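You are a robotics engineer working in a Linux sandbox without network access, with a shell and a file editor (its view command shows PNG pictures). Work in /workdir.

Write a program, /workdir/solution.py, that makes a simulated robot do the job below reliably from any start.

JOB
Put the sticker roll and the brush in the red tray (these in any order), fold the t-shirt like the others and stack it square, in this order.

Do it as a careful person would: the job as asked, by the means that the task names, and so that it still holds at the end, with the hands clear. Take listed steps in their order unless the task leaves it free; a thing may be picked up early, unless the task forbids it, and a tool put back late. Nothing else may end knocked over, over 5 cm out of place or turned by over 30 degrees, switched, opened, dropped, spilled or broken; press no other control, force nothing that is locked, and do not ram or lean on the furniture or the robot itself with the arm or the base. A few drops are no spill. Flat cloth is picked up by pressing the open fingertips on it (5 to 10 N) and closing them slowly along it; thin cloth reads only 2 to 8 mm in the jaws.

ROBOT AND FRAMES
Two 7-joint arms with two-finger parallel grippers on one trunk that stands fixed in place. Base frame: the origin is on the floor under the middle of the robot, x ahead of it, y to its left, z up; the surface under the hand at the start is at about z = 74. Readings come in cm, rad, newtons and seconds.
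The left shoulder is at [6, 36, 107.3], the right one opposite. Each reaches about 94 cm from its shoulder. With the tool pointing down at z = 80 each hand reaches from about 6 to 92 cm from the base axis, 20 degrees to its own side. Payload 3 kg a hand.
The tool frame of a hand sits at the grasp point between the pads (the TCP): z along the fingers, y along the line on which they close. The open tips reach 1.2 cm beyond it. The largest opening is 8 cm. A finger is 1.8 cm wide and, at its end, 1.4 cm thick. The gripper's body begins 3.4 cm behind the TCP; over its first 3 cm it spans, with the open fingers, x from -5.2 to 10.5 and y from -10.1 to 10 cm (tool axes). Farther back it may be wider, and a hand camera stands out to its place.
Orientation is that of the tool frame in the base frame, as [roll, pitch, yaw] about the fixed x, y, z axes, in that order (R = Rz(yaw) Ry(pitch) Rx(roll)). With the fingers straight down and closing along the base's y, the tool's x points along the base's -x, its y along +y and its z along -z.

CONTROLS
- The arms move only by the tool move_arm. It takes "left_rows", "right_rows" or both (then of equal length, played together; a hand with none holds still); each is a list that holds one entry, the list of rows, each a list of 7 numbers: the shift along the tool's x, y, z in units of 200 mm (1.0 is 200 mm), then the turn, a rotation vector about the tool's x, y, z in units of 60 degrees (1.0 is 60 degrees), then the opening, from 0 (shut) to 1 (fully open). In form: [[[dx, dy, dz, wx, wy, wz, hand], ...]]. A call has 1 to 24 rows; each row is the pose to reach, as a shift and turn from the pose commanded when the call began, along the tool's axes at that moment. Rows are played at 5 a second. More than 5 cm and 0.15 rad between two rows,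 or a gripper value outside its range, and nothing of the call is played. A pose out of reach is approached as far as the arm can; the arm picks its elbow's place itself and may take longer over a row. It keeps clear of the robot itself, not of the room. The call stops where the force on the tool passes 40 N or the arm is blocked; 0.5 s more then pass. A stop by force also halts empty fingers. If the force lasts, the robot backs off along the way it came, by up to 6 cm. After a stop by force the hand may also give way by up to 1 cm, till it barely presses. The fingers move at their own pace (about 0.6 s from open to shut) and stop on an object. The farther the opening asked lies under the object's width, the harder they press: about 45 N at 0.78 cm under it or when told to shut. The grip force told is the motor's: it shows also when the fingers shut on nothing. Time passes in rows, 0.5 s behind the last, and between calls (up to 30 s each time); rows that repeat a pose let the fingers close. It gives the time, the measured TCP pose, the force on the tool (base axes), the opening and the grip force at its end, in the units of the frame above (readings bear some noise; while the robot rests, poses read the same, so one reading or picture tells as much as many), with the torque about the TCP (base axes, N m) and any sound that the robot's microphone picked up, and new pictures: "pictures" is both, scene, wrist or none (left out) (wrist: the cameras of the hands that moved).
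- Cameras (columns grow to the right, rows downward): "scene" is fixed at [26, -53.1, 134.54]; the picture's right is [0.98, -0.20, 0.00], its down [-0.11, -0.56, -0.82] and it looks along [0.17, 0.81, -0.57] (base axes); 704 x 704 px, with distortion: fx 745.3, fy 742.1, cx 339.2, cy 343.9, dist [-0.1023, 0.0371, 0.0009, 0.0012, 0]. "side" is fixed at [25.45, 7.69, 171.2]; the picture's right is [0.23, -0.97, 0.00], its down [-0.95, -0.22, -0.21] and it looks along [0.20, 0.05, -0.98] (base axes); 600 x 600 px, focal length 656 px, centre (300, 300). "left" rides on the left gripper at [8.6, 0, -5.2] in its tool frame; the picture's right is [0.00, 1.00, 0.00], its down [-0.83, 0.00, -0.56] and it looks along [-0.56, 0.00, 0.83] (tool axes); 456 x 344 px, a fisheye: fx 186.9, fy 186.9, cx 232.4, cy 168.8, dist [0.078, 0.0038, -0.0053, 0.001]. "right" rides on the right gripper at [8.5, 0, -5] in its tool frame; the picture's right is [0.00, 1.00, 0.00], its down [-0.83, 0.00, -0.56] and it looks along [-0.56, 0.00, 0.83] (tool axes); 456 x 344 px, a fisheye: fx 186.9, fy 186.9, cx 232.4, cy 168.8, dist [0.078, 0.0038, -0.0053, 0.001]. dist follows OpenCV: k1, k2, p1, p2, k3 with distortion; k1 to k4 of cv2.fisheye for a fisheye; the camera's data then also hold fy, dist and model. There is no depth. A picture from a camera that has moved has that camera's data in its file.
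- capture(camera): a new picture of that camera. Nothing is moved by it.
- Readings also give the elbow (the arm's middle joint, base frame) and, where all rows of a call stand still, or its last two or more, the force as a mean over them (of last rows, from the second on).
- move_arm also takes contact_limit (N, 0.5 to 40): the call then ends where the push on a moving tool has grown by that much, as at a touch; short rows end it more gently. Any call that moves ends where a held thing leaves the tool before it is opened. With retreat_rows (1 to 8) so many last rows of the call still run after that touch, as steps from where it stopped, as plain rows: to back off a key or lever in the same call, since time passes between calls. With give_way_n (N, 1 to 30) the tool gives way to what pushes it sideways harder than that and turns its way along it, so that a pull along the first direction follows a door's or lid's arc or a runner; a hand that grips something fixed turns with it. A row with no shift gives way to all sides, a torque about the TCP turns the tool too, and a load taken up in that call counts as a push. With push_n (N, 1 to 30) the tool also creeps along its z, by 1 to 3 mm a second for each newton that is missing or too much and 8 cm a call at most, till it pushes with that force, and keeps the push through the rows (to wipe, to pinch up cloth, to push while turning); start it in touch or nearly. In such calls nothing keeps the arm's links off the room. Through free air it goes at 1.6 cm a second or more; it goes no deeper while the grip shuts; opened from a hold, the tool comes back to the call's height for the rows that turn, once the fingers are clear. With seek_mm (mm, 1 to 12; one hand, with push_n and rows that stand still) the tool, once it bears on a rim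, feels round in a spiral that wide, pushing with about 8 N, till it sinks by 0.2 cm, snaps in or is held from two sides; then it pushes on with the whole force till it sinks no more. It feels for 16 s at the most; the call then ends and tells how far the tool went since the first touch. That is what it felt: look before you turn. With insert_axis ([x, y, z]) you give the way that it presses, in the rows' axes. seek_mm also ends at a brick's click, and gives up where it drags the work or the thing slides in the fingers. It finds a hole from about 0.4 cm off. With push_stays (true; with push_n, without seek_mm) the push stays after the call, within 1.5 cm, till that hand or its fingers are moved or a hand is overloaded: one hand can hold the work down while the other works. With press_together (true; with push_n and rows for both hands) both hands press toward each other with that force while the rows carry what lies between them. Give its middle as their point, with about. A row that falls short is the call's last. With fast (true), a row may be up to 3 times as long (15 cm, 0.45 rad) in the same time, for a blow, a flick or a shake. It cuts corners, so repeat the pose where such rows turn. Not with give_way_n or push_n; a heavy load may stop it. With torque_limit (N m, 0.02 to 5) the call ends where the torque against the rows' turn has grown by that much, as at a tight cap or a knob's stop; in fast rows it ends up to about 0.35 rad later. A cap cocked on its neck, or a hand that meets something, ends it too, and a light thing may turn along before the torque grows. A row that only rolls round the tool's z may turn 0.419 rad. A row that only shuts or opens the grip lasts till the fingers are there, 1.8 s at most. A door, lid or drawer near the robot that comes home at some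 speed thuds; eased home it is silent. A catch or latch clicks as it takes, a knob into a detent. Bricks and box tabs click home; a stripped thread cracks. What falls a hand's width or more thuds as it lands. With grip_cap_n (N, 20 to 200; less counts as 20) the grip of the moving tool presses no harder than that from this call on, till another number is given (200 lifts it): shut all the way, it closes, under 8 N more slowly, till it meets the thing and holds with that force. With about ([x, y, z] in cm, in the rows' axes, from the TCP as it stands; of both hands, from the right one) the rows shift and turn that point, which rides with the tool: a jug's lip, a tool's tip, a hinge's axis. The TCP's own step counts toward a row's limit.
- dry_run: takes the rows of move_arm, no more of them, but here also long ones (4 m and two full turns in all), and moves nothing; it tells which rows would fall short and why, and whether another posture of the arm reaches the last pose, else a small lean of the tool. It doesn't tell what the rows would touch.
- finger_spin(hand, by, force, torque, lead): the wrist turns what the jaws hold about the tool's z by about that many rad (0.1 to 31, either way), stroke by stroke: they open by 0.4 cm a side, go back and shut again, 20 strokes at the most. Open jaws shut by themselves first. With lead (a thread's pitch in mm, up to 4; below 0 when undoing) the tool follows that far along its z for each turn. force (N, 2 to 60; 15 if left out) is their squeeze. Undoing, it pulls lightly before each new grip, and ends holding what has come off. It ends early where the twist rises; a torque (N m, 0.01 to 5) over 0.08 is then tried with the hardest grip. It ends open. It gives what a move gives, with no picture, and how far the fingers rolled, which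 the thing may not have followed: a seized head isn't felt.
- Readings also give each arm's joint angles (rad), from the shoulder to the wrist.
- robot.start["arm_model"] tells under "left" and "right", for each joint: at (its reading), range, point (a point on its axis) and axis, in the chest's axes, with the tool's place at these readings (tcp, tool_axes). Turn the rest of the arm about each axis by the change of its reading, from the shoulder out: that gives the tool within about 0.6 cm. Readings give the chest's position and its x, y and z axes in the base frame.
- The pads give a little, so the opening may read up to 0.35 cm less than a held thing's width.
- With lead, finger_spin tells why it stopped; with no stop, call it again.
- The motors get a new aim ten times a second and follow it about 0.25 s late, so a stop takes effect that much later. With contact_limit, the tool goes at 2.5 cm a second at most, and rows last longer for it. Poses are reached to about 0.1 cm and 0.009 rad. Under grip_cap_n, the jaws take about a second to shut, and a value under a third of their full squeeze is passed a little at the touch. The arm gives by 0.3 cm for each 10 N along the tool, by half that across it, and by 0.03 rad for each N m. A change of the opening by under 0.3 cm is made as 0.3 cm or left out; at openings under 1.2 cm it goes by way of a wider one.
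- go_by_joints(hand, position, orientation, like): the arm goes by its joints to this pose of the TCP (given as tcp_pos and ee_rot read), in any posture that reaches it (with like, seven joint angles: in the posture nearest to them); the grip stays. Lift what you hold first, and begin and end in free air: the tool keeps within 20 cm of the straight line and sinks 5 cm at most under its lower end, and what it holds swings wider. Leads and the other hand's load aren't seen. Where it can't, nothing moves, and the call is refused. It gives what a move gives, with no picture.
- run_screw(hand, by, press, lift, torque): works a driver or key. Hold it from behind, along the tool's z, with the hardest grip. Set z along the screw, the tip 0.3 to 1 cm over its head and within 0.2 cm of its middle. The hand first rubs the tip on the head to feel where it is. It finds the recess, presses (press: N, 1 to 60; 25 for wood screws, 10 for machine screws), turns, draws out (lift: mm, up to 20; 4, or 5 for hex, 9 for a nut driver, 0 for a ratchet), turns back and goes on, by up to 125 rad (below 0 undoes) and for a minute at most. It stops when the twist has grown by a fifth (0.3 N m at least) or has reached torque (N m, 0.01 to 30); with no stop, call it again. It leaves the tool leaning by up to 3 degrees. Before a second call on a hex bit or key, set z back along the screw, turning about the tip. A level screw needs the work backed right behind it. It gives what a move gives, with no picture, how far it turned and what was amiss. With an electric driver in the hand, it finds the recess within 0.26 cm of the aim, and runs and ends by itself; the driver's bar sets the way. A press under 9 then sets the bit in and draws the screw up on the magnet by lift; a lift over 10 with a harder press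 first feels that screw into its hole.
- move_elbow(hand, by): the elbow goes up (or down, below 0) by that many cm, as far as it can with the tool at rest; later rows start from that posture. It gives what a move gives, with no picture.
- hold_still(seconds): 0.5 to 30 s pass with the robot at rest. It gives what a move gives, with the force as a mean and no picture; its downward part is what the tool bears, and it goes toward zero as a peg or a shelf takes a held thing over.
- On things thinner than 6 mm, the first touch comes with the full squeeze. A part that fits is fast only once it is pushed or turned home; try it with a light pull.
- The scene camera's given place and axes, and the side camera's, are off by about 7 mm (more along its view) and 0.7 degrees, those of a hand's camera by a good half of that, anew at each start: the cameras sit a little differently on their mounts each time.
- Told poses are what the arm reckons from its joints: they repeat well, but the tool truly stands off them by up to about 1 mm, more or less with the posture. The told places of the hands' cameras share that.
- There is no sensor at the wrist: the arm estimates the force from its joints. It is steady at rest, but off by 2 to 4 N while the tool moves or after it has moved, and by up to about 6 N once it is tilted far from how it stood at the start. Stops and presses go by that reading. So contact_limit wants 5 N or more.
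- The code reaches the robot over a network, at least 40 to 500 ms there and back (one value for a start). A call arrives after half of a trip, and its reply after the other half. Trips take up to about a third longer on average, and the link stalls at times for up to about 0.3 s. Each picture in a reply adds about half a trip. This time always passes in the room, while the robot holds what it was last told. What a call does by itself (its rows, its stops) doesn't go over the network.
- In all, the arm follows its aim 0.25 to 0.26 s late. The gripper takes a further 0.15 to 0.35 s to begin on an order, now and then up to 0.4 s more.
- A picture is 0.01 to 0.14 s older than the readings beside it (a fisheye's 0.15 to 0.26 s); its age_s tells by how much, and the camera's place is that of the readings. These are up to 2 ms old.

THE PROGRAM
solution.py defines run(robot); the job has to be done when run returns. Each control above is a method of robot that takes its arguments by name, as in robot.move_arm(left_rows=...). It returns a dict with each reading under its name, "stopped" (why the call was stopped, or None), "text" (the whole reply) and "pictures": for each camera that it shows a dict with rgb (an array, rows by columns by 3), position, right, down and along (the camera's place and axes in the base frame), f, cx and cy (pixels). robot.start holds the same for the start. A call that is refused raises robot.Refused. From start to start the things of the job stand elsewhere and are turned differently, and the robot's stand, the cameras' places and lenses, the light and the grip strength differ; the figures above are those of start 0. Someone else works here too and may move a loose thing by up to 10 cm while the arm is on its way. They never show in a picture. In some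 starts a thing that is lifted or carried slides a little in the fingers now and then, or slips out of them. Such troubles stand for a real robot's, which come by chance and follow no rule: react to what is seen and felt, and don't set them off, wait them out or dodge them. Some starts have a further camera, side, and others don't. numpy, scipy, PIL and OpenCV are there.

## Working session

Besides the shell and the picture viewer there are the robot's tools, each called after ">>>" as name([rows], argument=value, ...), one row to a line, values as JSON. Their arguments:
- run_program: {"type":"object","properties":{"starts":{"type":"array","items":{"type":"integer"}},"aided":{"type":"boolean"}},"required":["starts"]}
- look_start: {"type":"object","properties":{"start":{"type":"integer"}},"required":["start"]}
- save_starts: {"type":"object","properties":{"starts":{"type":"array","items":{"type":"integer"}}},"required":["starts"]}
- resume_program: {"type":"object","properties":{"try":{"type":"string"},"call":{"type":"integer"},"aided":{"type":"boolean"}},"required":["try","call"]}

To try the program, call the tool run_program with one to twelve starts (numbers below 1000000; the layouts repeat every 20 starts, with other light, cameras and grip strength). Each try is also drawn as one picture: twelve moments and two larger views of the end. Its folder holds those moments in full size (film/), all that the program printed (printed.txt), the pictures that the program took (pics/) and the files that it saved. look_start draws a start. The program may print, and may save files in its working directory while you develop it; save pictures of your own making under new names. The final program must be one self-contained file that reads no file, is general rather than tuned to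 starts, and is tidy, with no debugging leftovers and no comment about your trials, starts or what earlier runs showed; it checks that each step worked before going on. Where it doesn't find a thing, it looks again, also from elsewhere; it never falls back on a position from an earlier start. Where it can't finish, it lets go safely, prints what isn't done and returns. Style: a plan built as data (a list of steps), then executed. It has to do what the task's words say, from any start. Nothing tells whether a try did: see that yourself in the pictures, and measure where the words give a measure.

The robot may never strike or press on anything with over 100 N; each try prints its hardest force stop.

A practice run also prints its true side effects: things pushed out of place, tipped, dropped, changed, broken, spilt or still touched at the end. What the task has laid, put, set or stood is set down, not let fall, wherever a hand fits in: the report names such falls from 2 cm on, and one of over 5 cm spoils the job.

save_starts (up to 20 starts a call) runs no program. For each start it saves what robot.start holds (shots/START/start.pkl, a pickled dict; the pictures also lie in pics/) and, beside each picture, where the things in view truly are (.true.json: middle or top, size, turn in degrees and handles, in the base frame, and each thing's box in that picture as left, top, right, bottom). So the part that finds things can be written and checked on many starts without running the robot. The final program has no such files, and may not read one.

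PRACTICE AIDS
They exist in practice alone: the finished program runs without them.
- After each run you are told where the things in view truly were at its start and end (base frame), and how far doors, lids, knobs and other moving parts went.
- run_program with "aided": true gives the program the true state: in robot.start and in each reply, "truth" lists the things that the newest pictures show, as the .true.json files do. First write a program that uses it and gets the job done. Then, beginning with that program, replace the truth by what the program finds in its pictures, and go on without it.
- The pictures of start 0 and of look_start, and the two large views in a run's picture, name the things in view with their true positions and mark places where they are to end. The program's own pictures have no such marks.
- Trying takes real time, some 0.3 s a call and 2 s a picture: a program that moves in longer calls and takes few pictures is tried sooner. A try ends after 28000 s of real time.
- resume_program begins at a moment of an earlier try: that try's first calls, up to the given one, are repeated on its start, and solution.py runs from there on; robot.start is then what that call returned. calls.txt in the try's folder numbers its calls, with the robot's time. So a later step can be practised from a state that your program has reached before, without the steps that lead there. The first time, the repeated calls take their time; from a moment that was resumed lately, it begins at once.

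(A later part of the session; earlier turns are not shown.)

View /workdir/v/a.jpg

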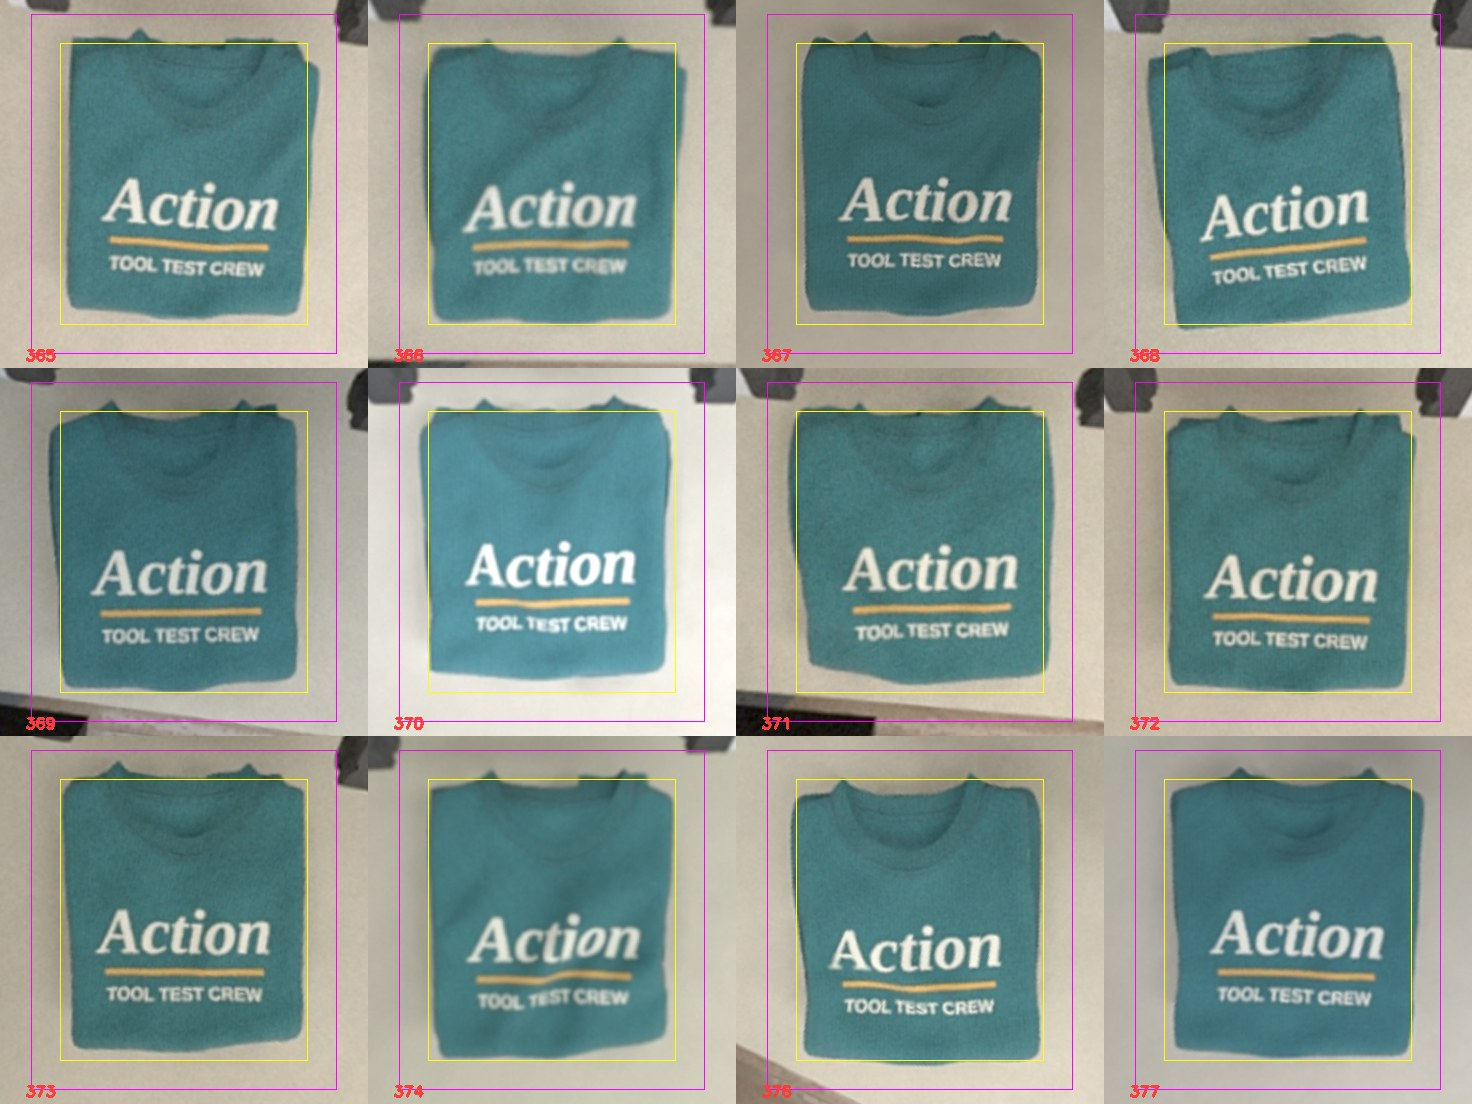

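```bash
cd /workdir && md5sum solution.py dev/final_v4.txt runs/056_start377/solution.py && grep -n -E "open\(|pickle|truth|imwrite|import " solution.py; grep -n "print(" solution.py; python3 -m pyflakes solution.py 2>&1 | head; awk 'NR>1{printf "%s:%.1f%s ", $1,$2-p,substr($4,1,1)} {p=$2} END{print ""}' runs/056_start373/calls.txt; ls runs/056_start373/pics | grep png | tr '\n' ' '
```

```text
7a43b9a38939810db050a3e010d69432  solution.py
7a43b9a38939810db050a3e010d69432  dev/final_v4.txt
7a43b9a38939810db050a3e010d69432  runs/056_start377/solution.py
6:from collections import namedtuple
8:import cv2
9:import numpy as np
10:from scipy.optimize import least_squares
11:from scipy.spatial import cKDTree
12:from scipy.spatial.transform import Rotation
357:def find_print(picture, outline, z):
911:            chest = find_print(picture, outline, z)
1161:    chest = find_print(picture, outline, PILE + 1.2)
1208:            print(f"The {hand} hand could not be freed: {trouble}")
1212:        print(f"The hands could not be parted: {trouble}")
1249:            print(f"Trying to {step.name}: {trouble}")
1262:    print("Not done: " + "; ".join(step.name for step in undone) if undone else "Done")
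python3.13: No module named pyflakes
2:0.4c 3:0.5c 4:4.3m 5:0.4c 6:0.4c 7:4.5m 8:0.3c 9:0.5c 10:5.2m 11:1.5m 12:0.3c 13:2.7m 14:0.3c 15:4.9m 16:0.4c 17:3.7m 18:2.6m 19:3.0m 20:1.7m 21:1.6m 22:1.6m 23:1.0m 24:4.3m 25:0.3c 26:2.9m 27:0.4c 28:5.5m 29:0.3c 30:3.7m 31:2.7m 32:4.1m 33:3.9m 34:4.3m 35:2.5m 36:1.4m 37:2.2m 38:0.4c 39:2.0m 40:0.3c 41:1.9m 42:0.2c 43:2.4m 44:0.4c 45:3.7m 46:0.4c 47:3.7m 48:2.6m 49:3.1m 50:3.0m 51:3.9m 52:2.4m 53:1.4m 54:3.4m 55:0.3c 56:2.0m 57:0.4c 58:3.1m 59:0.4c 60:3.8m 61:1.6m 62:1.8m 63:3.3m 64:1.1m 65:3.0m 66:1.5m 67:3.2m 68:1.8m 69:3.1m 70:0.3c 71:1.9m 72:0.3c 73:4.7m 74:1.7m 75:1.8m 76:3.3m 77:1.0m 78:3.9m 79:1.6m 80:3.4m 81:1.9m 82:2.8m 83:0.4c 84:2.0m 85:0.3c 86:3.3m 87:1.5m 88:2.4m 89:2.6m 90:1.2m 91:3.2m 92:0.3c 93:2.4m 94:0.3c 95:5.2m 96:2.5m 97:1.6m 98:2.0m 99:2.0m 100:2.2m 101:3.0m 102:1.2m 103:2.8m 104:0.3c 105:4.7m 106:1.5m 107:3.3m 108:2.6m 109:4.3m 110:0.3c 111:2.5m 112:0.2c 113:4.6m 114:2.4m 115:1.7m 116:1.8m 117:3.2m 118:1.0m 119:4.8m 120:1.5m 121:3.2m 122:1.9m 123:4.3m 124:0.3c 125:3.9m 126:0.3c 127:3.6m 128:0.4c 129:5.5m 130:2.4m 131:1.4m 132:2.5m 133:5.1m 134:1.6m 135:1.2m 136:2.6m 137:0.4c 138:1.8m 139:0.4c 140:3.8m 141:0.4c 142:4.0m 143:1.5m 144:2.5m 145:5.6m 146:2.6m 147:1.4m 148:2.6m 149:0.3c 150:2.8m 151:0.3c 152:1.7m 153:0.4c 154:3.0m 155:0.4c 156:5.1m 157:1.7m 158:1.9m 159:3.2m 160:1.7m 161:3.0m 162:2.1m 163:3.2m 164:4.5m 165:0.4c 166:2.4m 167:1.6m 168:2.0m 169:2.8m 170:1.5m 171:2.4m 172:1.6m 173:2.0m 174:2.8m 175:1.5m 176:1.8m 177:1.4m 178:2.1m 179:2.8m 180:1.4m 181:1.3m 182:1.5m 183:2.0m 184:2.8m 185:1.4m 186:2.4m 187:0.4c 188:1.9m 189:0.3c 190:2.6m 
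000_left.png 000_right.png 000_scene.png 000_side.png 002_left.png 003_right.png 006_left.png 007_right.png 010_left.png 011_right.png 015_left.png 017_left.png 020_left.png 032_left.png 034_left.png 037_left.png 049_left.png 052_left.png 054_left.png 056_left.png 059_left.png 072_left.png 074_left.png 076_right.png 090_right.png 092_right.png 106_right.png 108_right.png 116_right.png 118_right.png 131_right.png 138_right.png 140_right.png 154_right.png 156_right.png 159_right.png 169_right.png 171_right.png 174_right.png 183_right.png 185_right.png 187_right.png 189_right.png 201_right.png 225_right.png 227_right.png 
```

View /workdir/runs/056_start373/film.png

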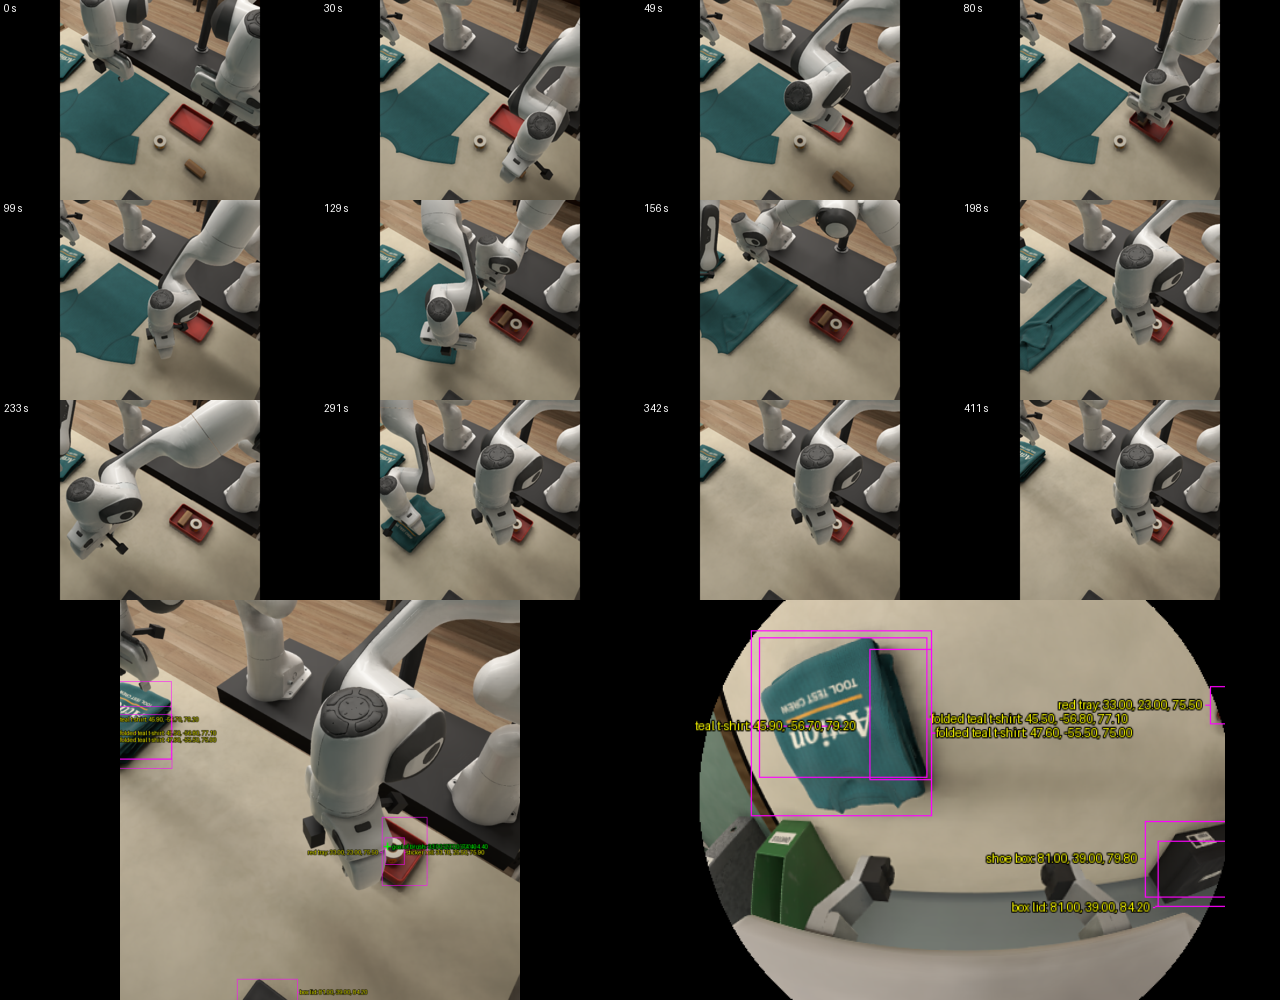

